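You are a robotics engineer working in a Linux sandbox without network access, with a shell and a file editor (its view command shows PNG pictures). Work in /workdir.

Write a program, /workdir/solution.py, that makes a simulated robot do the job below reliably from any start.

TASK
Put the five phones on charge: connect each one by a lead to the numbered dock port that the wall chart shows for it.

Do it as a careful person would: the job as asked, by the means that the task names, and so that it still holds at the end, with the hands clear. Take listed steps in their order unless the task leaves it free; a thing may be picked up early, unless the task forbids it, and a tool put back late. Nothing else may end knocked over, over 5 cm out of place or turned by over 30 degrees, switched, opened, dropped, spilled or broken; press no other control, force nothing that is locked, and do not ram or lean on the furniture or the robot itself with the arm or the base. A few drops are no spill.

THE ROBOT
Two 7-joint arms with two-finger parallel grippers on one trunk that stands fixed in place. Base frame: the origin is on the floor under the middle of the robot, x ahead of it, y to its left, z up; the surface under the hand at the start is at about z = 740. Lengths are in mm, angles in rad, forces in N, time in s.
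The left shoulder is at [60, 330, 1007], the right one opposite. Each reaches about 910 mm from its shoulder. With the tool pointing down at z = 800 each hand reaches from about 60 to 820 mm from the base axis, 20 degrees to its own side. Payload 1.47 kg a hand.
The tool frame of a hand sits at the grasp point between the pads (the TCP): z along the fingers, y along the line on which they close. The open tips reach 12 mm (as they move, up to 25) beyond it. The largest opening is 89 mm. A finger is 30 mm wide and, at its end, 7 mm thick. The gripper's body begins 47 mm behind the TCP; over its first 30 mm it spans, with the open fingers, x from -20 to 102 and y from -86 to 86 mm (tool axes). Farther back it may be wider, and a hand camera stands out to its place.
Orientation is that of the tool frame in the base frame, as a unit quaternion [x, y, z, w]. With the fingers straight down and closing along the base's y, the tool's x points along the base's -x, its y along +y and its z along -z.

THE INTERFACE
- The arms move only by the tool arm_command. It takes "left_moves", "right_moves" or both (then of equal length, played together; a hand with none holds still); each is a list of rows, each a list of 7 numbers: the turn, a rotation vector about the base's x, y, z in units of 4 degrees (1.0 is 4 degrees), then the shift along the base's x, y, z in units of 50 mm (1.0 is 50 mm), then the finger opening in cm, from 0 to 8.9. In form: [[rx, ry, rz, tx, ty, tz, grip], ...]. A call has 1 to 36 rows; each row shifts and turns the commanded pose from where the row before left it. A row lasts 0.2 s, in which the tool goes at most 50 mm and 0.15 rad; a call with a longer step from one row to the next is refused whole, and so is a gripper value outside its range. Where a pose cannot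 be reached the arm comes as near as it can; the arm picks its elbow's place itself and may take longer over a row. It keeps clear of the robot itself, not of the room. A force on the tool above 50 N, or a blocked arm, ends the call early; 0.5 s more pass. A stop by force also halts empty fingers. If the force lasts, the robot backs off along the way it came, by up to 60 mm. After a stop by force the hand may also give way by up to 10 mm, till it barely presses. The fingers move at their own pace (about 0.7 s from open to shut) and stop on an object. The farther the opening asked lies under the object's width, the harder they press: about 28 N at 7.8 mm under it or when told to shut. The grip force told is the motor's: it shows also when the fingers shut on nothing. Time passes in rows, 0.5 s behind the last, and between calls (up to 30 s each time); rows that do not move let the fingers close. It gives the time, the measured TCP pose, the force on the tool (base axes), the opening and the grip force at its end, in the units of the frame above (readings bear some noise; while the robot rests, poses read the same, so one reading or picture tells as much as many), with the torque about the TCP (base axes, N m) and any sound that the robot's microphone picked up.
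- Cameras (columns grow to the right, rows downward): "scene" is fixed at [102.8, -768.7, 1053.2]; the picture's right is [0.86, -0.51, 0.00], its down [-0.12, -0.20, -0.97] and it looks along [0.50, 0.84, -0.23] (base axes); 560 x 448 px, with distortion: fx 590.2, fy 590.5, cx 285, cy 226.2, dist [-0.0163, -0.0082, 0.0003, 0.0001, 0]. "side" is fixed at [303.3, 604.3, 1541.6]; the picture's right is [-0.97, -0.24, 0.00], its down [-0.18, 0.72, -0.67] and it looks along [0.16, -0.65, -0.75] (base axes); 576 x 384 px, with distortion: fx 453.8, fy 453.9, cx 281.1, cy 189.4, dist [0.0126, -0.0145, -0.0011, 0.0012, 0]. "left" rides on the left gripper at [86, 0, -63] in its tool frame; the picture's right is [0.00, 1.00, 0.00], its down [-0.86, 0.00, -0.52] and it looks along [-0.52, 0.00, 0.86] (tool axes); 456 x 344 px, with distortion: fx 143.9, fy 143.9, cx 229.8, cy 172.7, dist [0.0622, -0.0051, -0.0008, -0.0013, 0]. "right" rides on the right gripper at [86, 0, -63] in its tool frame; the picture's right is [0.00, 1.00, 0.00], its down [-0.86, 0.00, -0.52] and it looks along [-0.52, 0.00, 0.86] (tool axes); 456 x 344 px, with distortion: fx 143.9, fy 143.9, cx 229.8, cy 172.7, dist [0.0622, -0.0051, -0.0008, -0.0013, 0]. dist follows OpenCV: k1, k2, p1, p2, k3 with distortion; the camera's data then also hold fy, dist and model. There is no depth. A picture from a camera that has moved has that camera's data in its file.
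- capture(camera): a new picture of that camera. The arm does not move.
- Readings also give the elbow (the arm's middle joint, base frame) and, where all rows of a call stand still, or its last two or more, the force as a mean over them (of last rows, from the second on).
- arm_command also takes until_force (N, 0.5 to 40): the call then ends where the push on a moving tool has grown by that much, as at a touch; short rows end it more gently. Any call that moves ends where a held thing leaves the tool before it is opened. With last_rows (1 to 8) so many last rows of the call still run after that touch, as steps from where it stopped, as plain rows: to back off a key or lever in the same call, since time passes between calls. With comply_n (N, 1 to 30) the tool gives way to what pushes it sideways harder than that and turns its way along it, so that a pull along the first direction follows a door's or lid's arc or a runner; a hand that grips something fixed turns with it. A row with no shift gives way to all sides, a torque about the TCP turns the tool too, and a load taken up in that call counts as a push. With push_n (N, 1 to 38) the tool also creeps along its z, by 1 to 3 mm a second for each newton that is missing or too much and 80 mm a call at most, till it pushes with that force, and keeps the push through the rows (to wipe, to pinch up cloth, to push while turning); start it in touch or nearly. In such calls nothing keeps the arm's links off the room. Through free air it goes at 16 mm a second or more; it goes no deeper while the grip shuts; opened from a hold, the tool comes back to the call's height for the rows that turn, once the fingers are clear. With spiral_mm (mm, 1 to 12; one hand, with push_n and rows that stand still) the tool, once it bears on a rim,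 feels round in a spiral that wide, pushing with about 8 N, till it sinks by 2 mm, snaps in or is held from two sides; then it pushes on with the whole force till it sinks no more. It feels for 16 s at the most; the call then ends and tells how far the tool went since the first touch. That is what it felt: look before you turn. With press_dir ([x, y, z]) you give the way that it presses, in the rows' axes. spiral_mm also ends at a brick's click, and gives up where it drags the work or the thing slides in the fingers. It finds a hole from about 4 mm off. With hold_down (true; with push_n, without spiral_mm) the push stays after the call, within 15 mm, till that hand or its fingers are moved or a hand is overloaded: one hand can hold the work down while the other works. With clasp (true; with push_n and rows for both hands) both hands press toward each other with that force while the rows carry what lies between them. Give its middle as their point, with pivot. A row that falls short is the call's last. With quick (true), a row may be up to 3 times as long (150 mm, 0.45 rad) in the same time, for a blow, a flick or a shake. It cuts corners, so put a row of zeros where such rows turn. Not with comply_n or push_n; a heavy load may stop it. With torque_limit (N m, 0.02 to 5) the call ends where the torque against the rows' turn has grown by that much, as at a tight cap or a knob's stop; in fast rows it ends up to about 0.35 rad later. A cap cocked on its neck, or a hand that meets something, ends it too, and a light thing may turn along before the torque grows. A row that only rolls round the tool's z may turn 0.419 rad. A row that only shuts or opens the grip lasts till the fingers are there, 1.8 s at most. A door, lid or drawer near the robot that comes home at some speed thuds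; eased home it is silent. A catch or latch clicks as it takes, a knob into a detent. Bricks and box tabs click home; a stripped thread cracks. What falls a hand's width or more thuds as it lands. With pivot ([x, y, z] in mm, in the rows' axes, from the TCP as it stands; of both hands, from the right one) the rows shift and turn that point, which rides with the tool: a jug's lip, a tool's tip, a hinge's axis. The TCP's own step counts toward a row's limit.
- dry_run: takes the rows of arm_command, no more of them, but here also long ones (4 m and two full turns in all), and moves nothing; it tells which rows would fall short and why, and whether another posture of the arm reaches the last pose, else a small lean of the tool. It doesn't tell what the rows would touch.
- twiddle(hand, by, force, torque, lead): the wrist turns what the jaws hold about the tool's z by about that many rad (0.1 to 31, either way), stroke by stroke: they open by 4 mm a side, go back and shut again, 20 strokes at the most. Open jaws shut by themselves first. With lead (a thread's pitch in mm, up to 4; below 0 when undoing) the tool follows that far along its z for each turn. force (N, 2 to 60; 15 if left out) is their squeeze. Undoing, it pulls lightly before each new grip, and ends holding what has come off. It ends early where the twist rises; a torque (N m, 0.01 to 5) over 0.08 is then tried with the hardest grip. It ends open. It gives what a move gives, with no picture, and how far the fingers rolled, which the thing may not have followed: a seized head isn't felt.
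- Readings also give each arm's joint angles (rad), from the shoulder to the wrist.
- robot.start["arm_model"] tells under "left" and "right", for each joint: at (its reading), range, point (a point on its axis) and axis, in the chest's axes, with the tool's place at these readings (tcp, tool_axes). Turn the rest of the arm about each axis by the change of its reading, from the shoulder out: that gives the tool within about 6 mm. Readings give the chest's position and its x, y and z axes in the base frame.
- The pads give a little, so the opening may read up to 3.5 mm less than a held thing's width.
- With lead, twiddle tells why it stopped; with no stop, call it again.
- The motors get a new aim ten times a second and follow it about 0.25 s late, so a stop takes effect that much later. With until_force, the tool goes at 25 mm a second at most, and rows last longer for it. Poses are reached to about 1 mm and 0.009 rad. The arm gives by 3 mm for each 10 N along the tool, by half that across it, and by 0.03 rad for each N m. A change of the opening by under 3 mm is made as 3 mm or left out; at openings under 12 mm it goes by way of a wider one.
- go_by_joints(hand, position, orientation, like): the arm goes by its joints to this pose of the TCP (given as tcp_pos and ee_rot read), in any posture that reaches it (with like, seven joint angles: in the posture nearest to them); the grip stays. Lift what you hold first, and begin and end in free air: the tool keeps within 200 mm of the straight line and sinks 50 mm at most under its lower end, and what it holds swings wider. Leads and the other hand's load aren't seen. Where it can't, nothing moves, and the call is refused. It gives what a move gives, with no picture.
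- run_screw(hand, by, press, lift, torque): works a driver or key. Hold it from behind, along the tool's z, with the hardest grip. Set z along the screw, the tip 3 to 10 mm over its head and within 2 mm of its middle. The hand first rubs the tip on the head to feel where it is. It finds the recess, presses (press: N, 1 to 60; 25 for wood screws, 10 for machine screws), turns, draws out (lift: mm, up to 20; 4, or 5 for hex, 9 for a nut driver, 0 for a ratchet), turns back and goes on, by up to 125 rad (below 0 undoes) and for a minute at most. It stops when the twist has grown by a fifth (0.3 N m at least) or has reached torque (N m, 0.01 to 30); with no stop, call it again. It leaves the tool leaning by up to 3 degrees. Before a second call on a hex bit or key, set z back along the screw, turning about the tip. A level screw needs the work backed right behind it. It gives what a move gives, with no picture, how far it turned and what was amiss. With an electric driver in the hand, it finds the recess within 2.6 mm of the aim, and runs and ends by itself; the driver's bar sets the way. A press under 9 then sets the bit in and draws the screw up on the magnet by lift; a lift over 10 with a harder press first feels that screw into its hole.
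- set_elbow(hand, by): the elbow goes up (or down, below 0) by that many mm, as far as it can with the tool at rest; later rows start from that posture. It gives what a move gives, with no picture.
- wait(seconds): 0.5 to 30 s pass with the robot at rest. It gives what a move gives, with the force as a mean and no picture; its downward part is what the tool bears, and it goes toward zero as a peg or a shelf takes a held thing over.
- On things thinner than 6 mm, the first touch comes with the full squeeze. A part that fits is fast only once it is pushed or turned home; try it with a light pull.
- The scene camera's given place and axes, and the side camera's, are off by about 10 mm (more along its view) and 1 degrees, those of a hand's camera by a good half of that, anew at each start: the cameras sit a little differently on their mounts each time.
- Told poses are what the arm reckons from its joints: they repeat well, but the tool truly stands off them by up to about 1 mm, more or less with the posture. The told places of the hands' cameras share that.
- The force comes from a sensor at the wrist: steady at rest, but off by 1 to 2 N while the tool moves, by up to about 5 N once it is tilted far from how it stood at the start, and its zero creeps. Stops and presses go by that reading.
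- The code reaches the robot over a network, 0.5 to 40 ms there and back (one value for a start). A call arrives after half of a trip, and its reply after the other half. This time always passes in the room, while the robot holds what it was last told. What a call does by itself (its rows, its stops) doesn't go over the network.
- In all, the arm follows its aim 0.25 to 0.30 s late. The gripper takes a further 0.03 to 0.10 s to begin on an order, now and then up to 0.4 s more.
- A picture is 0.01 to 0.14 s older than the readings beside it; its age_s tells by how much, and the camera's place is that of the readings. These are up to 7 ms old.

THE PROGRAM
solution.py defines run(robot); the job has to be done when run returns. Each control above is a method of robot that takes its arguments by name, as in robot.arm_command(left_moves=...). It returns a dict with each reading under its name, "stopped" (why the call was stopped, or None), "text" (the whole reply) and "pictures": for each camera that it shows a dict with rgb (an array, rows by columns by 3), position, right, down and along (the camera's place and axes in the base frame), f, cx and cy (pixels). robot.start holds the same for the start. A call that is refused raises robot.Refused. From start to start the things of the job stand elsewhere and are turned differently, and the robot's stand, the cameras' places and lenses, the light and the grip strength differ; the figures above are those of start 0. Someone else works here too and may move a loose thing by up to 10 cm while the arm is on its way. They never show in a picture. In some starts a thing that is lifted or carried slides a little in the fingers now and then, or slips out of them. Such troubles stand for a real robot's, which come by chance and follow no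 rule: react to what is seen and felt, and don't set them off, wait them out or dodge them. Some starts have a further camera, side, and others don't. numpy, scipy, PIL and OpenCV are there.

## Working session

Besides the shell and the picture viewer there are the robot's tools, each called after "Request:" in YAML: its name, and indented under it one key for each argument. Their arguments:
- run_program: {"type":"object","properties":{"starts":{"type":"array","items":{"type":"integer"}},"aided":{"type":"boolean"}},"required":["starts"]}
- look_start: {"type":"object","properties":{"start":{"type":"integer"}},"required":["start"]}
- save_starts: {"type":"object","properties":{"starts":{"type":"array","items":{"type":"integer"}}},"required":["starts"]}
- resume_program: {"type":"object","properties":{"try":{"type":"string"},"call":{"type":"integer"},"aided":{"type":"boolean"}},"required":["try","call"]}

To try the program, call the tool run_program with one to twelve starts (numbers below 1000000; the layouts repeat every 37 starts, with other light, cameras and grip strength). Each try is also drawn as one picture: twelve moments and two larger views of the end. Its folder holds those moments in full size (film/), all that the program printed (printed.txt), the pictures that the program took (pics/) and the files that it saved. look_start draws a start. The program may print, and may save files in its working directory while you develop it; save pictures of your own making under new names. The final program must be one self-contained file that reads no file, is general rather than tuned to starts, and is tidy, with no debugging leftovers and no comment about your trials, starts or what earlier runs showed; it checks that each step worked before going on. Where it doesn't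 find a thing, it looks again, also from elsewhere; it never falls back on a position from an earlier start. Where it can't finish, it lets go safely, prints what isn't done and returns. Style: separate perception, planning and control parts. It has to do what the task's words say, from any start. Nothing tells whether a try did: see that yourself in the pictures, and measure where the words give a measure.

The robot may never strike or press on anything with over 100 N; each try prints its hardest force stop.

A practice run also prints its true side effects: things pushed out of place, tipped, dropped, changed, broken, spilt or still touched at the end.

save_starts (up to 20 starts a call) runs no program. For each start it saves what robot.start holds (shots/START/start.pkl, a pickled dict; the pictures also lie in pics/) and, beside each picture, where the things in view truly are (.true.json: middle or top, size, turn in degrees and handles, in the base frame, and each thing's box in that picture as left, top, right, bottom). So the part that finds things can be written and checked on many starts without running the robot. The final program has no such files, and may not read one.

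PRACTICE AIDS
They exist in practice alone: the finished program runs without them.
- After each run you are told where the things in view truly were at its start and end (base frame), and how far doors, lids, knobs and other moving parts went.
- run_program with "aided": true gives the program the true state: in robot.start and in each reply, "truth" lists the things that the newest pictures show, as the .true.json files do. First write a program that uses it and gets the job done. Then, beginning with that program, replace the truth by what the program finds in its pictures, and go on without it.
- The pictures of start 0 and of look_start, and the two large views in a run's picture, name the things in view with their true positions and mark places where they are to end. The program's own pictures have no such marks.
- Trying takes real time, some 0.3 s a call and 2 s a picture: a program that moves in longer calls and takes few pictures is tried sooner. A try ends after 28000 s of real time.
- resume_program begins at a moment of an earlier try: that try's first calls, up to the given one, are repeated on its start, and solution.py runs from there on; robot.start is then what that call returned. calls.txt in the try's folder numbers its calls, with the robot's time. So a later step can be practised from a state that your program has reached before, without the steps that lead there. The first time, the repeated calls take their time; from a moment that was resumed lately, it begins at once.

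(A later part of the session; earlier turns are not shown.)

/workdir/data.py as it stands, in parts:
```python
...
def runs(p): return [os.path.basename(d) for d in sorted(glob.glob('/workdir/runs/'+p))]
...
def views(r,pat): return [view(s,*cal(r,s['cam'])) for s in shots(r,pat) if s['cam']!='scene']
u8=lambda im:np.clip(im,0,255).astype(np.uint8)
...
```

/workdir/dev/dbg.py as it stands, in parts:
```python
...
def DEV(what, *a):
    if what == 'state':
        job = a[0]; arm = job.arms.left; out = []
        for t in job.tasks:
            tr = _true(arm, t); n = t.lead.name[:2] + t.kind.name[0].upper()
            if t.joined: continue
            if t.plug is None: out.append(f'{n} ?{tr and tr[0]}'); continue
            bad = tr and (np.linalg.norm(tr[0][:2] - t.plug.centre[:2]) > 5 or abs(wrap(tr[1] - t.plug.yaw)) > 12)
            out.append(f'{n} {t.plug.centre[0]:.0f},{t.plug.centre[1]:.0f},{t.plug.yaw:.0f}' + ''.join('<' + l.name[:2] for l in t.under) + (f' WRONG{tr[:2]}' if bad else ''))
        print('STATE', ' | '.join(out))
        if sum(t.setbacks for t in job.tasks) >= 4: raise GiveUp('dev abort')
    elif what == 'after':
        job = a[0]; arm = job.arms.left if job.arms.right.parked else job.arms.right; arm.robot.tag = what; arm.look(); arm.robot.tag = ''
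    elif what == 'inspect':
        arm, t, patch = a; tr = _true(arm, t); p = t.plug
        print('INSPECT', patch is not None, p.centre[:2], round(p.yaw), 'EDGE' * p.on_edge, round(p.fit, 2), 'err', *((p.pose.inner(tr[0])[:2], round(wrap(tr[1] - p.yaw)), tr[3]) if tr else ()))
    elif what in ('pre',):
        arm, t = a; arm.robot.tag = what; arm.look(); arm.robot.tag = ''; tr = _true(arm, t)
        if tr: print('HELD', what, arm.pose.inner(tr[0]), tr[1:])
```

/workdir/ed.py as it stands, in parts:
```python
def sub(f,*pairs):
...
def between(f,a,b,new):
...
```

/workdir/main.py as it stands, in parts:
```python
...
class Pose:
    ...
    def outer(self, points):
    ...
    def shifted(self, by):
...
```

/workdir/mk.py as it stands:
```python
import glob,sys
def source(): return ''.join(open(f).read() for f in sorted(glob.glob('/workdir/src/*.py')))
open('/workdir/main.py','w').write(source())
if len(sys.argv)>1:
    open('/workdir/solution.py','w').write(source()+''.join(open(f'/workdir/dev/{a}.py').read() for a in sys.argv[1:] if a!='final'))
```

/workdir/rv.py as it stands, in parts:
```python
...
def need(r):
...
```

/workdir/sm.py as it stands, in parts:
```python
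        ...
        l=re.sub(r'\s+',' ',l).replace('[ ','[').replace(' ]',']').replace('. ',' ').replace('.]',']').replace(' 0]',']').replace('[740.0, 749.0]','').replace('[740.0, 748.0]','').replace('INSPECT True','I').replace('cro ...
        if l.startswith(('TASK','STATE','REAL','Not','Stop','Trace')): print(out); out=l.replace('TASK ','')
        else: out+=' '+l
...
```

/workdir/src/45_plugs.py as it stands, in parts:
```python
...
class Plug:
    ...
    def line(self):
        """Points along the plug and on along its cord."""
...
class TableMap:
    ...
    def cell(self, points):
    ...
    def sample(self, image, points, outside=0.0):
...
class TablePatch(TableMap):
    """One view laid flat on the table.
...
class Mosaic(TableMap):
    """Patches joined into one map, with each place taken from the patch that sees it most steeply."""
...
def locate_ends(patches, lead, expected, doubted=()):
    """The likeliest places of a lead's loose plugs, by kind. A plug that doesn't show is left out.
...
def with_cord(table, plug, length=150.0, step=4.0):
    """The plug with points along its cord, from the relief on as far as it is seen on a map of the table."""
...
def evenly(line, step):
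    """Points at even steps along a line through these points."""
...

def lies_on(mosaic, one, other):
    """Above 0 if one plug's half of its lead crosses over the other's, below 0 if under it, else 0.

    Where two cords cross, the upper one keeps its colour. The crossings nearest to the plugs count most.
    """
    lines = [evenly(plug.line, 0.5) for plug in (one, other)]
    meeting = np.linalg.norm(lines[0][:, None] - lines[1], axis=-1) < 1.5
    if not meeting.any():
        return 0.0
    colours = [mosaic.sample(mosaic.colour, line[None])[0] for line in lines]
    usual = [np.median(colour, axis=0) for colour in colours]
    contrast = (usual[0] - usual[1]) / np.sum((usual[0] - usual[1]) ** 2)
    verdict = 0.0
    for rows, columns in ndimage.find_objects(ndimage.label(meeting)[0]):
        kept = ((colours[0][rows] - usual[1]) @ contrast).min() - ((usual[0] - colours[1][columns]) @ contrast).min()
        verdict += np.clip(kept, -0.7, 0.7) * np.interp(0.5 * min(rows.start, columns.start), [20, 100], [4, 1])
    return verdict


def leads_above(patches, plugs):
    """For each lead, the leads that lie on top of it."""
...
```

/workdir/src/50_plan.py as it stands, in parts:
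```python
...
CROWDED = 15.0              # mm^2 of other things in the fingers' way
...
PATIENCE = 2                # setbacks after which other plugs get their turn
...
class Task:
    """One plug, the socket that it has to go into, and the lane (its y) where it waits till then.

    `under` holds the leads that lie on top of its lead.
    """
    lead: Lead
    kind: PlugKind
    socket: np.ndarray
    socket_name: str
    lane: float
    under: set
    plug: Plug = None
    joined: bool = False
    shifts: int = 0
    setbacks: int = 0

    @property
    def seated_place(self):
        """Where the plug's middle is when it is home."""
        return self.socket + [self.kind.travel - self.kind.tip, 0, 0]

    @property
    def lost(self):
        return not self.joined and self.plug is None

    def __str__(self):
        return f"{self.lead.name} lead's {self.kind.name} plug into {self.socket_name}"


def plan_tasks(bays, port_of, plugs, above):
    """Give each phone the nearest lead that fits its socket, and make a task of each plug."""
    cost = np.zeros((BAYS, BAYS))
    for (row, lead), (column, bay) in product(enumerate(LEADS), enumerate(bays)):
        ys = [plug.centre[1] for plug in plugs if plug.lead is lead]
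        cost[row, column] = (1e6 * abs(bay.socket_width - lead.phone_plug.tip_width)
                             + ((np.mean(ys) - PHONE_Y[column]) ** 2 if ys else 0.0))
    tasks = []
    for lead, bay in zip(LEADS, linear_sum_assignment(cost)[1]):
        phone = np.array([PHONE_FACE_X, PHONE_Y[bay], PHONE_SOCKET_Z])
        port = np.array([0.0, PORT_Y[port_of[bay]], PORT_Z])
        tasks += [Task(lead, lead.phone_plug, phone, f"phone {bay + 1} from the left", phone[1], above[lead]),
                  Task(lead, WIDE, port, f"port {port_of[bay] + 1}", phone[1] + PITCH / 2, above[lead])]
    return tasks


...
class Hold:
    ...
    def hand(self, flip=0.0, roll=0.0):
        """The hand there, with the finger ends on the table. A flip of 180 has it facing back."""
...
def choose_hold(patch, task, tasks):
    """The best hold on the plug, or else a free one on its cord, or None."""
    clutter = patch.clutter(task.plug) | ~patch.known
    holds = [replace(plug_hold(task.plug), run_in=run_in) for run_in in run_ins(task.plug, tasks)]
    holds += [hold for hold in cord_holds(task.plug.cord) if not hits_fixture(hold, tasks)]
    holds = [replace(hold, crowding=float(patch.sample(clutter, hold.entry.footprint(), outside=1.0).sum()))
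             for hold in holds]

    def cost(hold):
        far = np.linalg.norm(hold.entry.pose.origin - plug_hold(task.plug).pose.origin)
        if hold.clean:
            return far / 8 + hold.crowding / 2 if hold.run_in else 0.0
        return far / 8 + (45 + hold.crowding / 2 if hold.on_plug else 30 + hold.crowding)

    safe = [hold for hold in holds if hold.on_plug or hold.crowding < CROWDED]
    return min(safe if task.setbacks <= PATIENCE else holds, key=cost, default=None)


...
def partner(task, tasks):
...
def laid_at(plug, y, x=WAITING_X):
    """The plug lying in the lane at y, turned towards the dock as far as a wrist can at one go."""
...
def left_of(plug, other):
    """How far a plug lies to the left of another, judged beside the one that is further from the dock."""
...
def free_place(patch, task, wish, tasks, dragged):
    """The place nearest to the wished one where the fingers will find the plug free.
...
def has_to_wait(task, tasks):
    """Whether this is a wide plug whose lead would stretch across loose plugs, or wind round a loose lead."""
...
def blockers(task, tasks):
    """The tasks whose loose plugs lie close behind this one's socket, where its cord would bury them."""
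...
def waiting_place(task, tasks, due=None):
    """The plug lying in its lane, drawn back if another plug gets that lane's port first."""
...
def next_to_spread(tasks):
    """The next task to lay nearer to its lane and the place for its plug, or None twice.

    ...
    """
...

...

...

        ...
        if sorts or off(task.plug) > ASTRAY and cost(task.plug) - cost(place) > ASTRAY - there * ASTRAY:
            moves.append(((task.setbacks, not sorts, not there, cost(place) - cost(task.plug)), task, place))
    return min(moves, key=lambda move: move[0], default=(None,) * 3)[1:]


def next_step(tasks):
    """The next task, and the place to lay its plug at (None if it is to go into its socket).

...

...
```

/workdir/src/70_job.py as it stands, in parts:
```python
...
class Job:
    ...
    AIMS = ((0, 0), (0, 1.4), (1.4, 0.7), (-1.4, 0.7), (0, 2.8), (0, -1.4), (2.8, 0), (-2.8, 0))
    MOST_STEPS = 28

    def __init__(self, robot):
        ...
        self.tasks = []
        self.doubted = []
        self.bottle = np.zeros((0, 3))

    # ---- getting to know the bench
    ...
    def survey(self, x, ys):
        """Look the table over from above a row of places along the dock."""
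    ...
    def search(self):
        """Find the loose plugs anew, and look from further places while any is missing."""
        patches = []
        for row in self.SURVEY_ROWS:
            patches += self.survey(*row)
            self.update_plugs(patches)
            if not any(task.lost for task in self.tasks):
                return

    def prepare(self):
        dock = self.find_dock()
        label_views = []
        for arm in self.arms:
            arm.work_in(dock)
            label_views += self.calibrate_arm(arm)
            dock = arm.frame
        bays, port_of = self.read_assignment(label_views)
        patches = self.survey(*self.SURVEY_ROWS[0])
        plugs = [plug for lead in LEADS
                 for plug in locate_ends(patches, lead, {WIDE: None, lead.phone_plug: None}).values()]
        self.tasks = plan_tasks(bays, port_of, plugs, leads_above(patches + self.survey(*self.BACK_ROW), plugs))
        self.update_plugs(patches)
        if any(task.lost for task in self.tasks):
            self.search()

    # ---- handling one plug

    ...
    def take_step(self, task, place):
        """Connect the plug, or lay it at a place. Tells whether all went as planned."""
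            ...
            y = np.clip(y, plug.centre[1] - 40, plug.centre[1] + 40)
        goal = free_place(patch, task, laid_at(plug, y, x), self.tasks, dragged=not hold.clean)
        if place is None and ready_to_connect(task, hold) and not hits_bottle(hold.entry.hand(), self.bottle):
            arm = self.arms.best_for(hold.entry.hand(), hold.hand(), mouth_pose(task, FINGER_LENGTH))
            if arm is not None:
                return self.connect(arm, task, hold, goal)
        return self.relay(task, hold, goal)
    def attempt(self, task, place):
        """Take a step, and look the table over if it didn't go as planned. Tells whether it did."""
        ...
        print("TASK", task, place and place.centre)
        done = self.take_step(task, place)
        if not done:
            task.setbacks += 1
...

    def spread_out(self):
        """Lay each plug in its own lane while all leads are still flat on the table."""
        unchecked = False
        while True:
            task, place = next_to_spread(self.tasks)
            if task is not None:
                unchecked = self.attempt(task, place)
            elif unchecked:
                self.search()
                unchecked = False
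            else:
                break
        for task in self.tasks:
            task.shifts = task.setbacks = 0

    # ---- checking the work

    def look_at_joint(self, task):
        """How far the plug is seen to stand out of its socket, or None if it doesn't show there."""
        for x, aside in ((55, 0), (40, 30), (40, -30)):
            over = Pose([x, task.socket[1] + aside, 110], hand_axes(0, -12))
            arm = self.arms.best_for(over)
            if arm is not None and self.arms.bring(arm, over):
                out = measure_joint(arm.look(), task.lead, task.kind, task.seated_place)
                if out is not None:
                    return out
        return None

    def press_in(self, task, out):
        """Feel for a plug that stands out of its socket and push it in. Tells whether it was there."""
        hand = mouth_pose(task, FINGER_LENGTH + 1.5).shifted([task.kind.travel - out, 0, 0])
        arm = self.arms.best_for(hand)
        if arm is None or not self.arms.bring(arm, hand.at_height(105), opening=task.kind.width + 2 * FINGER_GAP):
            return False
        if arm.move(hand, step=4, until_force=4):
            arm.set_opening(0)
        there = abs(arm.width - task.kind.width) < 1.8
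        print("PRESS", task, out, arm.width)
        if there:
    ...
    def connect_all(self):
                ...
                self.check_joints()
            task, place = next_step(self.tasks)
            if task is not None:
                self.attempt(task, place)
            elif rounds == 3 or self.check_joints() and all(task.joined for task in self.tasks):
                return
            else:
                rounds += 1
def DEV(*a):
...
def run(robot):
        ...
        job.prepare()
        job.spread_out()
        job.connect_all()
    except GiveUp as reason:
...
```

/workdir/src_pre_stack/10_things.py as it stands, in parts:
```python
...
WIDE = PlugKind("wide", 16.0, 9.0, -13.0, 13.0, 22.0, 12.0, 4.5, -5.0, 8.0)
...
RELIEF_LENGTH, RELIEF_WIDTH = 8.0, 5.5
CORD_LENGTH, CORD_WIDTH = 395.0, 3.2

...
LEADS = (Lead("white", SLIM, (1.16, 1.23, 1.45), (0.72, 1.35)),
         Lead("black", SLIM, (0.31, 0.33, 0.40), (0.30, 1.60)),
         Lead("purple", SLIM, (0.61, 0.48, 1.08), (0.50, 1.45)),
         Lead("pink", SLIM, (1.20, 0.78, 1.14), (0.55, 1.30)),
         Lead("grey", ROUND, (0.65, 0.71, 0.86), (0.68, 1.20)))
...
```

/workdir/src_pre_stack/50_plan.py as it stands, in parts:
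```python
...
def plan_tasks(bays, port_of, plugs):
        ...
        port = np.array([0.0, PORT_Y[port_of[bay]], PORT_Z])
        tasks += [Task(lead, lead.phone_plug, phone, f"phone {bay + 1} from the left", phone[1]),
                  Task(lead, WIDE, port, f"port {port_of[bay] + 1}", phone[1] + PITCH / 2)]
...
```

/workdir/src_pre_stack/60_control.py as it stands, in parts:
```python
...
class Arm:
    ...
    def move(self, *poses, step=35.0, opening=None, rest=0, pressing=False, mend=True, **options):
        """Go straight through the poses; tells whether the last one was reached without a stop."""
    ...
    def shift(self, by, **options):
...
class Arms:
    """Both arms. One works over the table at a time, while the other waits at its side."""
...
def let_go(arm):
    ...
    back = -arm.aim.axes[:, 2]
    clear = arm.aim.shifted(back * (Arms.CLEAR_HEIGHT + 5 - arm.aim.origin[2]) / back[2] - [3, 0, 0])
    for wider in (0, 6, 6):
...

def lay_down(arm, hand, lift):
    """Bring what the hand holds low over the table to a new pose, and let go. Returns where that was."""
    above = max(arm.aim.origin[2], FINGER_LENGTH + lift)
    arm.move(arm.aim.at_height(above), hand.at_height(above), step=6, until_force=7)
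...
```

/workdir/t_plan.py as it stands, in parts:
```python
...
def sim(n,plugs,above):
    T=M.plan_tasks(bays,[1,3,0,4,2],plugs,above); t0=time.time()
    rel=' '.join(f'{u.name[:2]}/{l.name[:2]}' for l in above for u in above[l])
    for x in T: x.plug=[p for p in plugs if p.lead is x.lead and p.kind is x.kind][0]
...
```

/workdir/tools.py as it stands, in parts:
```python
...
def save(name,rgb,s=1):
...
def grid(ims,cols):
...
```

View /workdir/tmp/a.png

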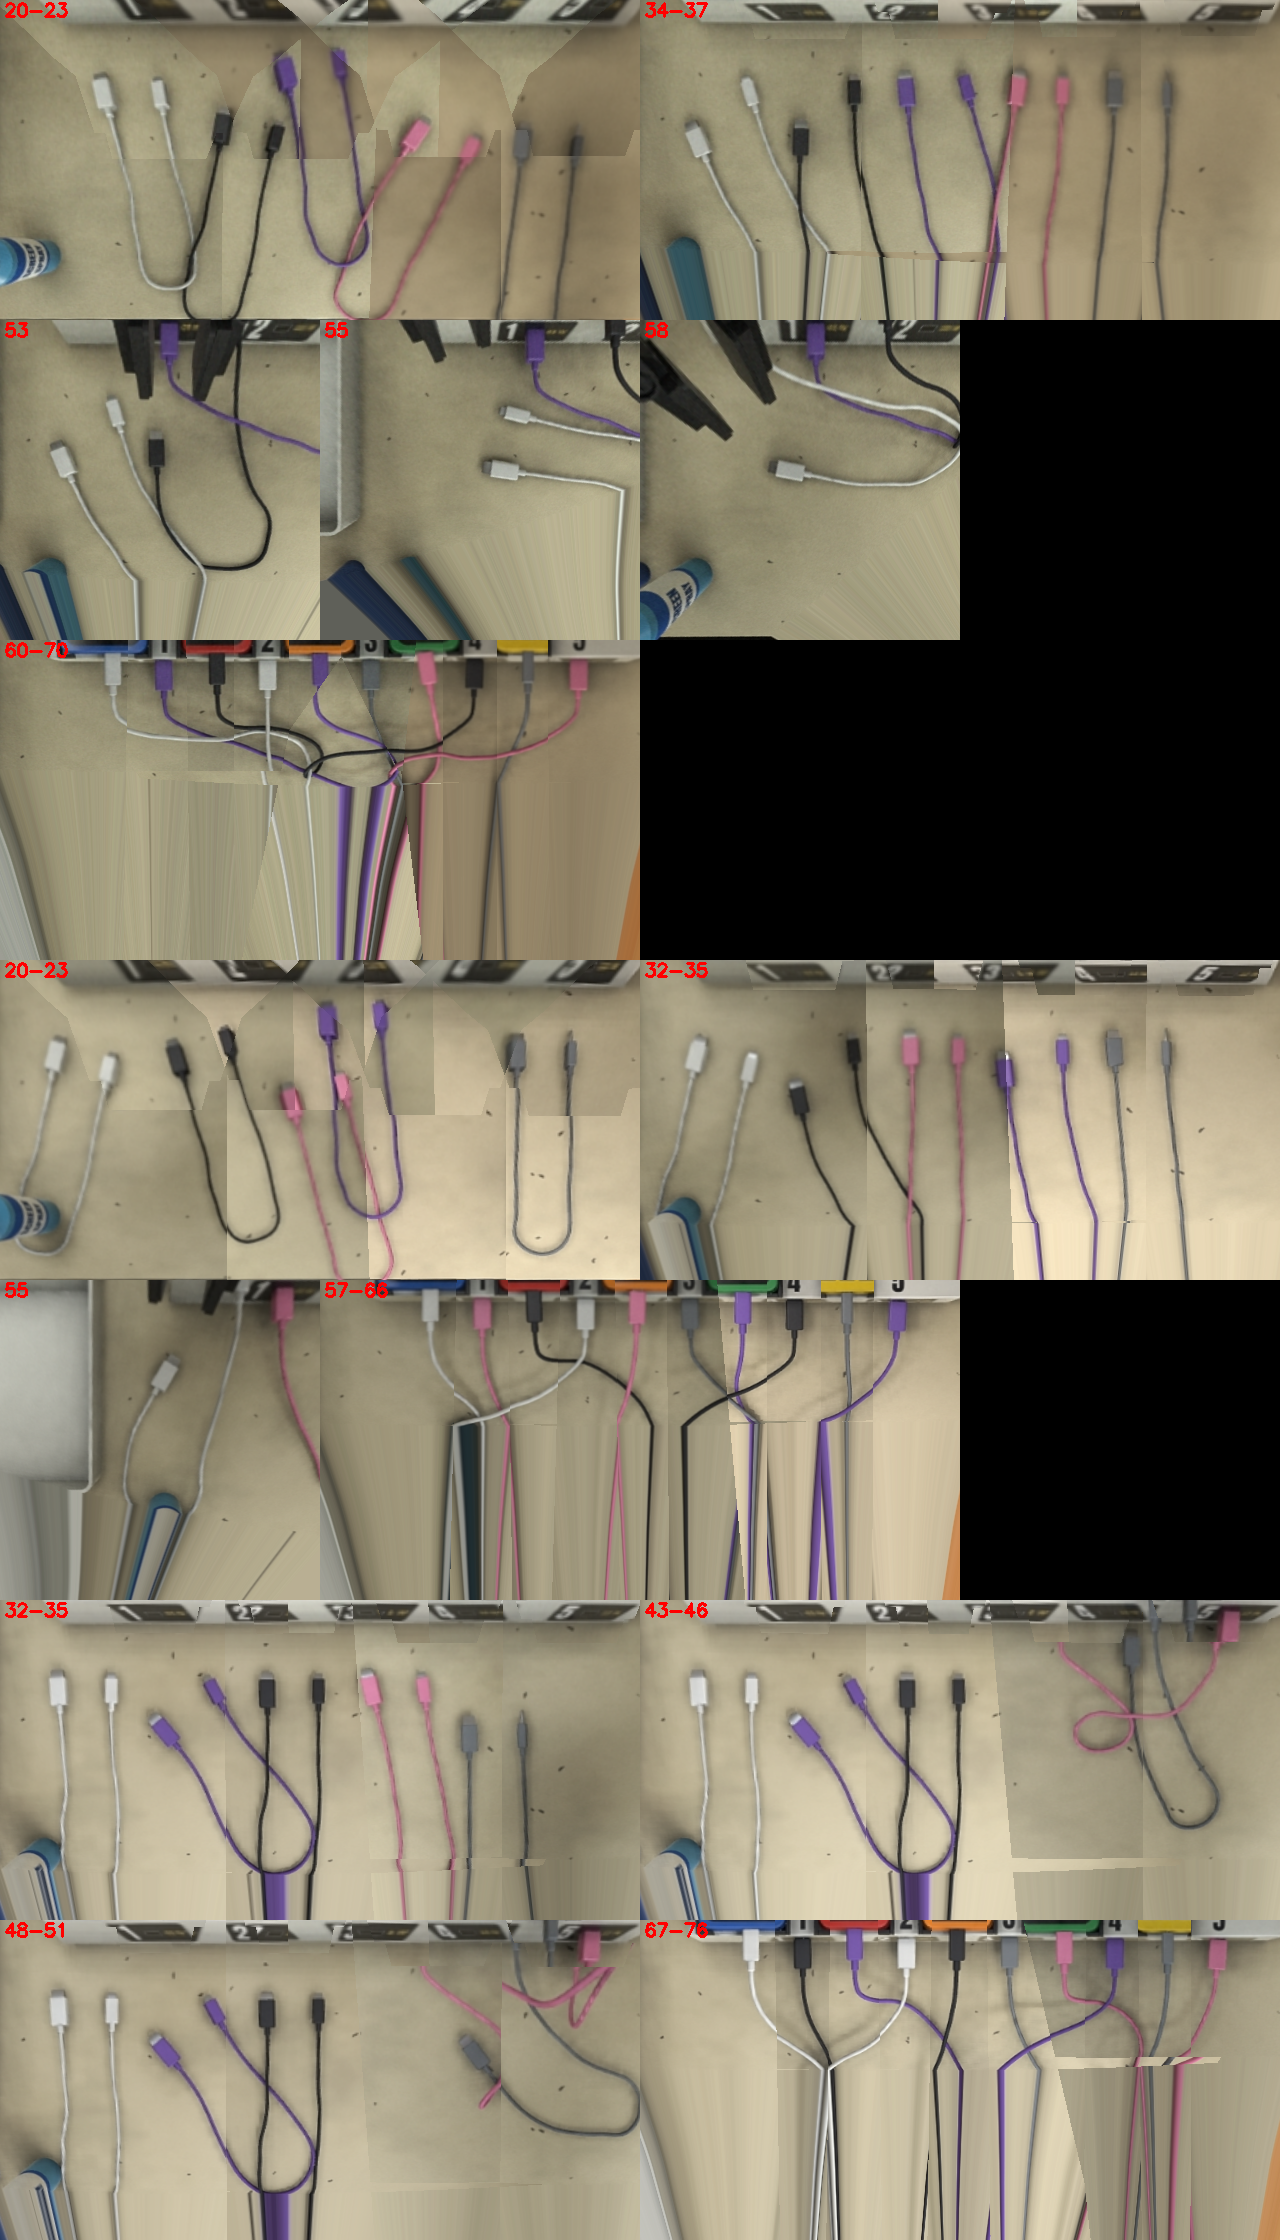

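```bash
cd /workdir && cp -r src src_pre_hook && cat > e1.py <<'EOF'
from ed import *
between('45_plugs.py','def lies_on',None,'''def whole_lead(mosaic, ends):
    """Points along a lead, half a millimetre apart, from one of its plugs to the other."""
    halves = [evenly(with_cord(mosaic, plug, 0.62 * CORD_LENGTH).line, 1.0) for plug in ends]
    gap = np.linalg.norm(halves[0][:, None] - halves[1], axis=-1)
    length = gap + np.add.outer(*(np.arange(len(half)) for half in halves))
    out, back = np.unravel_index((gap + 0.3 * np.abs(length - LEAD_LENGTH)).argmin(), gap.shape)
    return evenly(np.r_[halves[0][:out + 1], halves[1][back::-1]], 0.5)


@dataclass
class Crossing:
    """A place where two leads cross."""
    over: float         # from 1 if the first is on top, to -1 if the second is
    turn: float         # 1 if the second crosses the first towards its left, else -1
    depth: float        # how far it is from the nearest plug


def find_crossings(mosaic, first, second):
    """Where two traced leads cross. The upper one keeps its colour there."""
    def sides(line, points):
        along, offset = np.diff(line, axis=0)[:, None], points - line[:-1, None]
        return np.sign(along[..., 0] * offset[..., 1] - along[..., 1] * offset[..., 0])

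    def least_kept(colour, other_colour, index):
        own, foreign = np.median(colour, axis=0), np.median(other_colour, axis=0)
        return ((colour[max(index - 12, 0):index + 13] - foreign) @ (own - foreign)).min() / np.sum((own - foreign) ** 2)

    colours = [mosaic.sample(mosaic.colour, line[None])[0] for line in (first, second)]
    turns = np.diff(sides(first, second), axis=1) / 2
    return [Crossing(np.clip((least_kept(*colours, i) - least_kept(*colours[::-1], j)) / 0.4, -1, 1), turns[i, j],
                     min(i, j, len(first) - i, len(second) - j) / 2)
            for i, j in np.argwhere(turns * np.diff(sides(second, first), axis=1).T)]


def read_tangle(patches, plugs):
    """How the leads lie across each other: the leads on top of each, and the linking number of each pair.

    Which one counts as on top is mostly told by the crossings near the plugs.
    """
    mosaic = Mosaic(patches)
    ends = {lead: sorted((plug for plug in plugs if plug.lead is lead), key=lambda plug: -plug.centre[1]) for lead in LEADS}
    lines = {lead: whole_lead(mosaic, pair) for lead, pair in ends.items() if len(pair) == 2}
    above, linking = {lead: set() for lead in LEADS}, {}
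    for first, second in combinations(lines, 2):
        crossings = find_crossings(mosaic, lines[first], lines[second])
        over = sum(crossing.over * 0.5 ** (crossing.depth / 50) for crossing in crossings)
        if abs(over) > 0.04:
            above[second if over > 0 else first].add(first if over > 0 else second)
        linking[first, second] = linking[second, first] = sum(c.over * c.turn for c in crossings) / 2
    return above, linking
''')
sub('10_things.py','CORD_LENGTH, CORD_WIDTH = 395.0, 3.2','LEAD_LENGTH, CORD_LENGTH, CORD_WIDTH = 450.0, 395.0, 3.2')
sub('50_plan.py',
'''    lane: float
    under: set
''','''    lane: float
    under: set = field(default_factory=set)
''','plugs, above):','plugs):',', phone[1], above[lead])',', phone[1])',' / 2, above[lead])',' / 2)',
'''    safe = [hold for hold in holds if hold.on_plug or hold.crowding < CROWDED]
''','''    safe = [hold for hold in holds if hold.crowding < (4 if hold.on_plug else 1) * CROWDED]
''',
'moves.append(((task.setbacks, not sorts, not there, cost','moves.append(((not (sorts or there), task.setbacks, not sorts, cost')
between('50_plan.py','def next_step',None,'''def hooked_pair(tasks, linking):
    """Two neighbouring plugs whose leads are hooked into each other, or None.

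    The leads come apart if the first plug is lifted over the second, and then the second over the first.
    """
    row = sorted((task for task in tasks if task.plug is not None), key=lambda task: -task.lane)
    for left, right in zip(row, row[1:]):
        turns = linking.get((left.lead, right.lead), 0.0)
        if abs(turns) > 0.7 and left_of(left.plug, right.plug) > 0:
            return (left, right) if turns > 0 else (right, left)
    return None


def next_step(tasks):
    """The next task, and the place to lay its plug at (None if it is to go into its socket).

    The phones get their plugs first, which ties each lead down. Then the wide plugs go in from
    right to left, each straight from its lane: one that is laid down beyond its own cord won't lie flat.
    """
    def rank(task):
        trouble = max(end.setbacks for end in (task, partner(task, tasks)) if not end.joined) // (PATIENCE + 1)
        return (trouble, 1, has_to_wait(task, tasks), task.lane) if task.kind is WIDE else (trouble, 0, 0, -task.lane)

    def step_towards(due):
        for task in sorted(blockers(due, tasks), key=rank):
            if rank(task)[:3] <= rank(due)[:3] and not blockers(task, tasks):
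                return task, None
            if max(task.shifts, task.setbacks) <= PATIENCE:
                return task, waiting_place(task, tasks, due)
        return due, None

    loose = [task for task in tasks if task.plug is not None]
    return step_towards(min(loose, key=rank)) if loose else (None, None)
''')
between('60_control.py','    clear = arm.aim.shifted(back','\n\ndef lay_down','''    for wider in (0, 6, 6, 12, 24):
        clear = arm.aim.shifted(back * (Arms.CLEAR_HEIGHT + 5 - arm.aim.origin[2]) / back[2] - [3, 0, 0])
        if arm.move(clear, step=5, until_force=5, opening=arm.opening + wider):
            return
        if wider:
            arm.shift(np.clip(3 * arm.force * [1, 1, 0], -10, 10), step=4, until_force=5)
''')
sub('70_job.py',
'''        self.doubted = []
        self.bottle''','''        self.doubted = []
        self.disturbed = False          # since the table was last looked over
        self.bottle''',
'''        """Find the loose plugs anew, and look from further places while any is missing."""
        patches = []
''','''        """Find the loose plugs anew, and look from further places while any is missing. Returns the patches."""
        patches, self.disturbed = [], False
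''',
'''            if not any(task.lost for task in self.tasks):
                return

''','''            if not any(task.lost for task in self.tasks):
                break
        return patches

    def study_tangle(self, patches):
        """Note which leads lie on which. Returns two plugs whose leads are hooked together, or None."""
        plugs = [task.plug for task in self.tasks if task.plug is not None]
        above, linking = read_tangle(patches + self.survey(*self.BACK_ROW), plugs)
        for task in self.tasks:
            task.under = above[task.lead]
        DEV("tangle", above, linking)
        return hooked_pair(self.tasks, linking)

''',
'plugs, leads_above(patches + self.survey(*self.BACK_ROW), plugs))','plugs)',
'''        if any(task.lost for task in self.tasks):
            self.search()

    # ---- handling''','''        self.study_tangle(self.search() if any(task.lost for task in self.tasks) else patches)

    # ---- handling''',
'''        goal = free_place(patch, task, laid_at(plug, y, x), self.tasks, dragged=not hold.clean)
''','''        goal = free_place(patch, task, laid_at(plug, y, x), self.tasks, dragged=not hold.clean)
        if place is not None and not plug.on_edge and np.linalg.norm(goal.centre - plug.centre) < 8:
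            task.shifts += 1
            return True
''',
'''        done = self.take_step(task, place)
''','''        done, self.disturbed = self.take_step(task, place), True
''',
'''            task, place = next_step(self.tasks)
            if task is not None:
''','''            task, place = next_step(self.tasks)
            if task is not None and task.kind is WIDE and self.disturbed:
                self.search()
                task, place = next_step(self.tasks)
            if task is not None:
''',
'''        job.spread_out()
''','''        job.sort_leads()
''')
between('70_job.py','    def spread_out','    # ---- checking','''    def spread_out(self):
        """Lay each plug in its own lane. Returns the patches that show them there."""
        patches = []
        while True:
            task, place = next_to_spread(self.tasks)
            if task is not None:
                self.attempt(task, place)
                patches = []
            elif not patches:
                patches = self.search()
            else:
                break
        for task in self.tasks:
            task.shifts = task.setbacks = 0
        return patches

    def unhook(self, first, second):
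        """Lift the first plug over the second, and the second over the first."""
        lanes = first.lane, second.lane
        for task, share, x in ((second, 0.46, -87), (first, 0.96, -57), (second, 1.48, -87)):
            first.under.discard(second.lead)
            second.under.discard(first.lead)
            task.lane = lanes[0] + share * (lanes[1] - lanes[0])
            if not any(task.plug is not None and self.attempt(task, laid_at(task.plug, task.lane, x)) for _ in range(2)):
                break
        first.lane, second.lane = lanes
        first.shifts = second.shifts = 0

    def sort_leads(self):
        """Lay the leads side by side, each before its phone and free of the others."""
        for _ in range(self.MOST_HOOKS):
            pair = self.study_tangle(self.spread_out())
            if pair is None:
                return
            self.unhook(*pair)
        self.spread_out()

''')
sub('70_job.py','    MOST_STEPS = 28\n','    MOST_HOOKS = 4\n    MOST_STEPS = 28\n')
sub('/workdir/dev/dbg.py',"    elif what == 'after':","""    elif what == 'tangle':
        print('TANGLE', *[f'{u.name[:2]}/{l.name[:2]}' for l in a[0] for u in a[0][l]], *[f'{p.name[:2]}&{q.name[:2]}={k:.1f}' for (p, q), k in a[1].items() if k and LEADS.index(p) < LEADS.index(q)])
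    elif what == 'after':""")
sub('/workdir/sm.py',"('TASK','STATE','REAL'","('TASK','TANGLE','STATE','REAL'")
sub('/workdir/t_plan.py',"plugs,above); t0=time.time()","plugs); t0=time.time()\n    for x in T: x.under=above[x.lead]")
EOF
python e1.py && python mk.py && cat > t_under.py <<'EOF'
from rv import *
import time
# args: runpattern[:first_shot]
ims=[]; COL=dict(white=(255,170,0),black=(0,255,255),purple=(255,255,0),pink=(0,0,255),grey=(0,200,0))
for a in sys.argv[1:]:
  pat,*f=a.split(':')
  for r in runs(pat):
    need(r); f0=int(f[0]) if f else 16; V=[v for n in range(f0,f0+8) for v in views(r,f'{n:03d}_*survey')]
    P=[M.TablePatch(v,(-280,v.hand.origin[1]-150),(0,v.hand.origin[1]+150),.8) for v in V]
    plugs=[p for l in M.LEADS for p in M.locate_ends(P[:4],l,{M.WIDE:None,l.phone_plug:None}).values()]
    A,K=M.read_tangle(P,plugs); mo=M.Mosaic(P)
    if not f: pickle.dump((plugs,A),open(f'tmp/lay_{r}.pkl','wb'))
    Ls={l:M.whole_lead(mo,sorted([p for p in plugs if p.lead is l],key=lambda p:-p.centre[1])) for l in M.LEADS}
    out=' '.join(f'{u.name[:2]}/{l.name[:2]}' for l in A for u in A[l]); n=int(r.split('start')[1])%37
    print(n,out,[len(x)//2 for x in Ls.values()],'|',*[f'{p.name[:2]}&{q.name[:2]}={K[p,q]:.1f}('+' '.join(f'{c.over:.1f}{"+-"[int(c.turn<0)]}@{c.depth:.0f}' for c in C)+')' for p,q in M.combinations(Ls,2) if (C:=M.find_crossings(mo,Ls[p],Ls[q]))])
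    im=np.ascontiguousarray(u8(mo.colour*150))
    if not os.environ.get('RAW'):
        for l,x in Ls.items(): cv2.polylines(im,[np.int32(mo.cell(x)*8)],False,COL[l.name],1,cv2.LINE_AA,3)
    im=cv2.resize(np.ascontiguousarray(im[::-1,::-1][:,60:]),None,fx=.76,fy=.76,interpolation=cv2.INTER_AREA); cv2.putText(im,f'{n} {out}',(4,16),0,.5,(255,0,0),2); ims.append(im)
save('a',grid(ims,2))
EOF
python t_under.py '019*' '021*'
```

```text
26 pu/bl pi/gr [390, 388, 450, 454, 404] | bl&pu=-0.5(-1.0+@78 -1.0-@116 -1.0+@18) pi&gr=-0.5(1.0-@148)
27 bl/wh gr/pi [450, 445, 450, 455, 334] | wh&bl=-1.0(1.0-@134 -1.0+@93) pi&gr=0.5(-1.0-@116)
31 pi/pu [388, 447, 450, 380, 454] | pu&pi=0.5(-0.9-@134)
34 pi/pu [450, 446, 449, 386, 449] | pu&pi=0.5(-1.0-@132)
6 gr/pi [450, 418, 449, 430, 375] | pi&gr=-0.3(-0.4-@155 -1.0+@117)
10 wh/bl pu/pi [370, 446, 449, 411, 389] | wh&bl=-1.5(1.0-@40 -1.0+@133 1.0-@63) pu&pi=-0.5(1.0-@131)
14  [432, 450, 438, 453, 311] |
20 pu/bl [450, 451, 432, 451, 429] | bl&pu=0.0(-1.0-@132 -1.0+@48)
21 bl/wh pi/pu [371, 446, 450, 452, 312] | wh&bl=0.5(-1.0-@44) pu&pi=-1.0(1.0-@168 -1.0+@107)
22 pu/bl [395, 447, 450, 452, 401] | bl&pu=0.0(-1.0-@161 -1.0+@68)
0 wh/bl [449, 448, 448, 454, 404] | wh&bl=1.0(-1.0-@204 1.0+@125)
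10 wh/bl pu/pi [364, 449, 449, 408, 384] | wh&bl=-1.5(1.0-@40 -1.0+@134 1.0-@64) pu&pi=-0.5(1.0-@131)
27 bl/wh gr/pi [451, 446, 451, 456, 333] | wh&bl=-1.0(1.0-@134 -1.0+@90) pi&gr=0.5(-1.0-@116)
2 bl/wh pi/pu [451, 404, 450, 434, 387] | wh&bl=-1.0(1.0-@175 -1.0+@132) pu&pi=-1.0(1.0-@158 -1.0+@107)
24 pu/pi [448, 449, 451, 422, 449] | pu&pi=0.5(1.0+@145)
26 pu/bl pi/gr [388, 385, 449, 454, 405] | bl&pu=-0.5(-1.0+@78 -1.0-@116 -1.0+@14) pi&gr=-0.5(1.0-@148)
```

```bash
cd /workdir && python t_plan.py | cut -c1-170 | head -5; python mk.py dbg wrap
```

```text
26 pu/bl pi/gr [18 3s] whw whs puw pus/blW blw bls piw pis/grW | whS puS blS piS grR piW grW blW puW whW
27 bl/wh gr/pi [21 5s] grw@-72,-139/piS~4 whw whs blw@-98,207 bls puw pus piw pis grr@-72,-162 grw | whS blS puS piS grR grW piW puW blW whW
31 pi/pu [21 3s] piw@-72,-16/puS whw whs grw grr puw@-72,97 pus blw bls pis piw | whS blS puS piS grR piW grW puW blW whW
34 pi/pu [21 2s] piw@-72,-16/puS~7 grw grr blw bls puw pus pis whw whs piw | whS blS puS piS grR piW grW puW blW whW
6 gr/pi [20 2s] piw pis grw grr whw whs blw bls puw pus | whS blS puS piS grR grW piW puW blW whW
```

Request:
run_program:
  starts: [0,2,10,101]
  aided: true

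```text
start 0: the program ran to its end; ended at 1109 s after 663 calls; force stops 0; side effects: none; picture: runs/022_start0/film.png
truly, at the start (base frame, mm): white charging lead middle [311.0, 241.0, 743.0]; wide white plug middle [423.0, 270.0, 744.0], turned -85.0 degrees; slim white plug middle [426.0, 218.0, 744.0], turned -97.0 degrees; black charging lead middle [311.0, 187.0, 743.0]; wide black plug middle [427.0, 170.0, 744.0], turned -106.0 degrees; slim black plug middle [407.0, 120.0, 744.0], turned -110.0 degrees; purple charging lead middle [302.0, 41.0, 742.0]; wide purple plug middle [419.0, 25.0, 744.0], turned -111.0 degrees; slim purple plug middle [399.0, -26.0, 744.0], turned -111.0 degrees; pink charging lead middle [334.0, -109.0, 742.0]; wide pink plug middle [447.0, -76.0, 744.0], turned -87.0 degrees; slim pink plug middle [450.0, -130.0, 744.0], turned -87.0 degrees; grey charging lead middle [267.0, -177.0, 742.0]; wide grey plug middle [383.0, -153.0, 744.0], turned -91.0 degrees; round grey plug middle [385.0, -207.0, 744.0], turned -91.0 degrees; yellow cased phone middle [560.0, -167.0, 789.0], turned -90.0 degrees
truly, at the end (base frame, mm): white charging lead middle [407.0, 141.0, 767.0]; wide white plug middle [484.0, 93.0, 760.0], turned -89.0 degrees; slim white plug middle [475.0, 248.0, 745.0], turned -80.0 degrees; black charging lead middle [348.0, 133.0, 753.0]; wide black plug middle [389.0, 233.0, 744.0], turned -57.0 degrees; slim black plug middle [487.0, 144.0, 788.0], turned -89.0 degrees; purple charging lead middle [378.0, 115.0, 757.0]; wide purple plug middle [484.0, 197.0, 759.0], turned -89.0 degrees; slim purple plug middle [488.0, 41.0, 789.0], turned -90.0 degrees; pink charging lead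 middle [394.0, -118.0, 757.0]; wide pink plug middle [484.0, -218.0, 760.0], turned -91.0 degrees; slim pink plug middle [488.0, -62.0, 788.0], turned -91.0 degrees; grey charging lead middle [383.0, -110.0, 753.0]; wide grey plug middle [484.0, -11.0, 759.0], turned -90.0 degrees; round grey plug middle [491.0, -167.0, 789.0], turned -90.0 degrees; swab tube middle [262.0, 483.0, 780.0], turned -90.0 degrees

start 2: the program ran to its end; ended at 1280 s after 751 calls; force stops 0; side effects: none; picture: runs/022_start2/film.png
truly, at the start (base frame, mm): white charging lead middle [310.0, 102.0, 743.0]; wide white plug middle [422.0, 154.0, 744.0], turned -77.0 degrees; slim white plug middle [421.0, 99.0, 744.0], turned -81.0 degrees; black charging lead middle [272.0, 35.0, 743.0]; wide black plug middle [389.0, 37.0, 744.0], turned -100.0 degrees; slim black plug middle [379.0, -16.0, 744.0], turned -105.0 degrees; purple charging lead middle [336.0, -72.0, 743.0]; wide purple plug middle [444.0, -26.0, 744.0], turned -76.0 degrees; slim purple plug middle [453.0, -80.0, 744.0], turned -80.0 degrees; pink charging lead middle [273.0, -130.0, 743.0]; wide pink plug middle [382.0, -155.0, 745.0], turned -124.0 degrees; slim pink plug middle [367.0, -210.0, 744.0], turned -117.0 degrees; grey charging lead middle [257.0, -275.0, 742.0]; wide grey plug middle [375.0, -263.0, 744.0], turned -97.0 degrees; round grey plug middle [372.0, -317.0, 744.0], turned -97.0 degrees; yellow cased phone middle [560.0, -267.0, 789.0], turned -90.0 degrees
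truly, at the end (base frame, mm): white charging lead middle [393.0, 74.0, 760.0]; wide white plug middle [484.0, -7.0, 760.0], turned -90.0 degrees; slim white plug middle [488.0, 149.0, 789.0], turned -90.0 degrees; black charging lead middle [389.0, -18.0, 750.0]; wide black plug middle [380.0, 91.0, 744.0], turned -24.0 degrees; slim black plug middle [487.0, 44.0, 789.0], turned -89.0 degrees; purple charging lead middle [347.0, -82.0, 754.0]; wide purple plug middle [385.0, 6.0, 744.0], turned -66.0 degrees; slim purple plug middle [487.0, -59.0, 788.0], turned -88.0 degrees; pink charging lead middle [393.0, -219.0, 758.0]; wide pink plug middle [484.0, -318.0, 760.0], turned -91.0 degrees; slim pink plug middle [487.0, -163.0, 788.0], turned -90.0 degrees; grey charging lead middle [383.0, -210.0, 754.0]; wide grey plug middle [484.0, -111.0, 760.0], turned -90.0 degrees; round grey plug middle [490.0, -267.0, 789.0], turned -90.0 degrees; white caddy middle [447.0, 367.0, 753.0], turned -90.0 degrees

start 10: the program ran to its end; ended at 1410 s after 805 calls; force stops 0; side effects: none; picture: runs/022_start10/film.png
truly, at the start (base frame, mm): white charging lead middle [348.0, 118.0, 743.0]; wide white plug middle [463.0, 141.0, 745.0], turned -91.0 degrees; slim white plug middle [461.0, 92.0, 744.0], turned -91.0 degrees; black charging lead middle [416.0, 121.0, 743.0]; wide black plug middle [530.0, 96.0, 744.0], turned -113.0 degrees; slim black plug middle [508.0, 46.0, 744.0], turned -115.0 degrees; purple charging lead middle [436.0, -43.0, 743.0]; wide purple plug middle [536.0, -15.0, 744.0], turned -68.0 degrees; slim purple plug middle [556.0, -65.0, 744.0], turned -68.0 degrees; pink charging lead middle [367.0,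 -84.0, 742.0]; wide pink plug middle [473.0, -31.0, 744.0], turned -77.0 degrees; slim pink plug middle [485.0, -84.0, 744.0], turned -77.0 degrees; grey charging lead middle [371.0, -303.0, 742.0]; wide grey plug middle [445.0, -212.0, 744.0], turned -53.0 degrees; round grey plug middle [482.0, -253.0, 744.0], turned -53.0 degrees; screen spray middle [362.0, 267.0, 793.0], turned -90.0 degrees
truly, at the end (base frame, mm): white charging lead middle [517.0, 70.0, 768.0]; wide white plug middle [584.0, 43.0, 760.0], turned -90.0 degrees; slim white plug middle [586.0, 196.0, 789.0], turned -81.0 degrees; black charging lead middle [522.0, -20.0, 760.0]; wide black plug middle [583.0, -163.0, 760.0], turned -95.0 degrees; slim black plug middle [588.0, 95.0, 789.0], turned -90.0 degrees; purple charging lead middle [506.0, 60.0, 760.0]; wide purple plug middle [583.0, 147.0, 760.0], turned -89.0 degrees; slim purple plug middle [588.0, -9.0, 789.0], turned -89.0 degrees; pink charging lead middle [494.0, -170.0, 756.0]; wide pink plug middle [584.0, -268.0, 760.0], turned -91.0 degrees; slim pink plug middle [588.0, -113.0, 789.0], turned -90.0 degrees; grey charging lead middle [485.0, -162.0, 753.0]; wide grey plug middle [584.0, -61.0, 760.0], turned -89.0 degrees; round grey plug middle [592.0, -217.0, 789.0], turned -90.0 degrees; swab tube middle [362.0, 433.0, 780.0], turned -90.0 degrees

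start 101: the program ran to its end; ended at 1201 s after 676 calls; force stops 0; side effects: none; picture: runs/022_start101/film.png
truly, at the start (base frame, mm): white charging lead middle [376.0, 148.0, 743.0]; wide white plug middle [453.0, 238.0, 744.0], turned -54.0 degrees; slim white plug middle [483.0, 193.0, 744.0], turned -54.0 degrees; black charging lead middle [349.0, 65.0, 743.0]; wide black plug middle [436.0, 144.0, 745.0], turned -61.0 degrees; slim black plug middle [461.0, 97.0, 744.0], turned -62.0 degrees; purple charging lead middle [363.0, -12.0, 742.0]; wide purple plug middle [474.0, 28.0, 744.0], turned -84.0 degrees; slim purple plug middle [480.0, -26.0, 744.0], turned -84.0 degrees; pink charging lead middle [363.0, -165.0, 742.0]; wide pink plug middle [447.0, -83.0, 744.0], turned -62.0 degrees; slim pink plug middle [475.0, -129.0, 744.0], turned -56.0 degrees; grey charging lead middle [285.0, -205.0, 742.0]; wide grey plug middle [395.0, -165.0, 744.0], turned -79.0 degrees; round grey plug middle [406.0, -209.0, 744.0], turned -76.0 degrees; screen spray middle [312.0, 317.0, 793.0], turned -90.0 degrees
truly, at the end (base frame, mm): white charging lead middle [412.0, 232.0, 754.0]; wide white plug middle [486.0, 308.0, 744.0], turned -71.0 degrees; slim white plug middle [537.0, 248.0, 789.0], turned -88.0 degrees; black charging lead middle [406.0, 118.0, 754.0]; wide black plug middle [459.0, 203.0, 744.0], turned -64.0 degrees; slim black plug middle [537.0, 144.0, 788.0], turned -86.0 degrees; purple charging lead middle [419.0, 27.0, 761.0]; wide purple plug middle [477.0, 91.0, 744.0], turned -72.0 degrees; slim purple plug middle [536.0, 37.0, 788.0], turned -76.0 degrees; pink charging lead middle [394.0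, -75.0, 754.0]; wide pink plug middle [447.0, -12.0, 745.0], turned -77.0 degrees; slim pink plug middle [538.0, -63.0, 789.0], turned -90.0 degrees; grey charging lead middle [432.0, -72.0, 757.0]; wide grey plug middle [534.0, -11.0, 760.0], turned -90.0 degrees; round grey plug middle [541.0, -167.0, 789.0], turned -90.0 degrees; swab tube middle [312.0, 483.0, 780.0], turned -90.0 degrees
```

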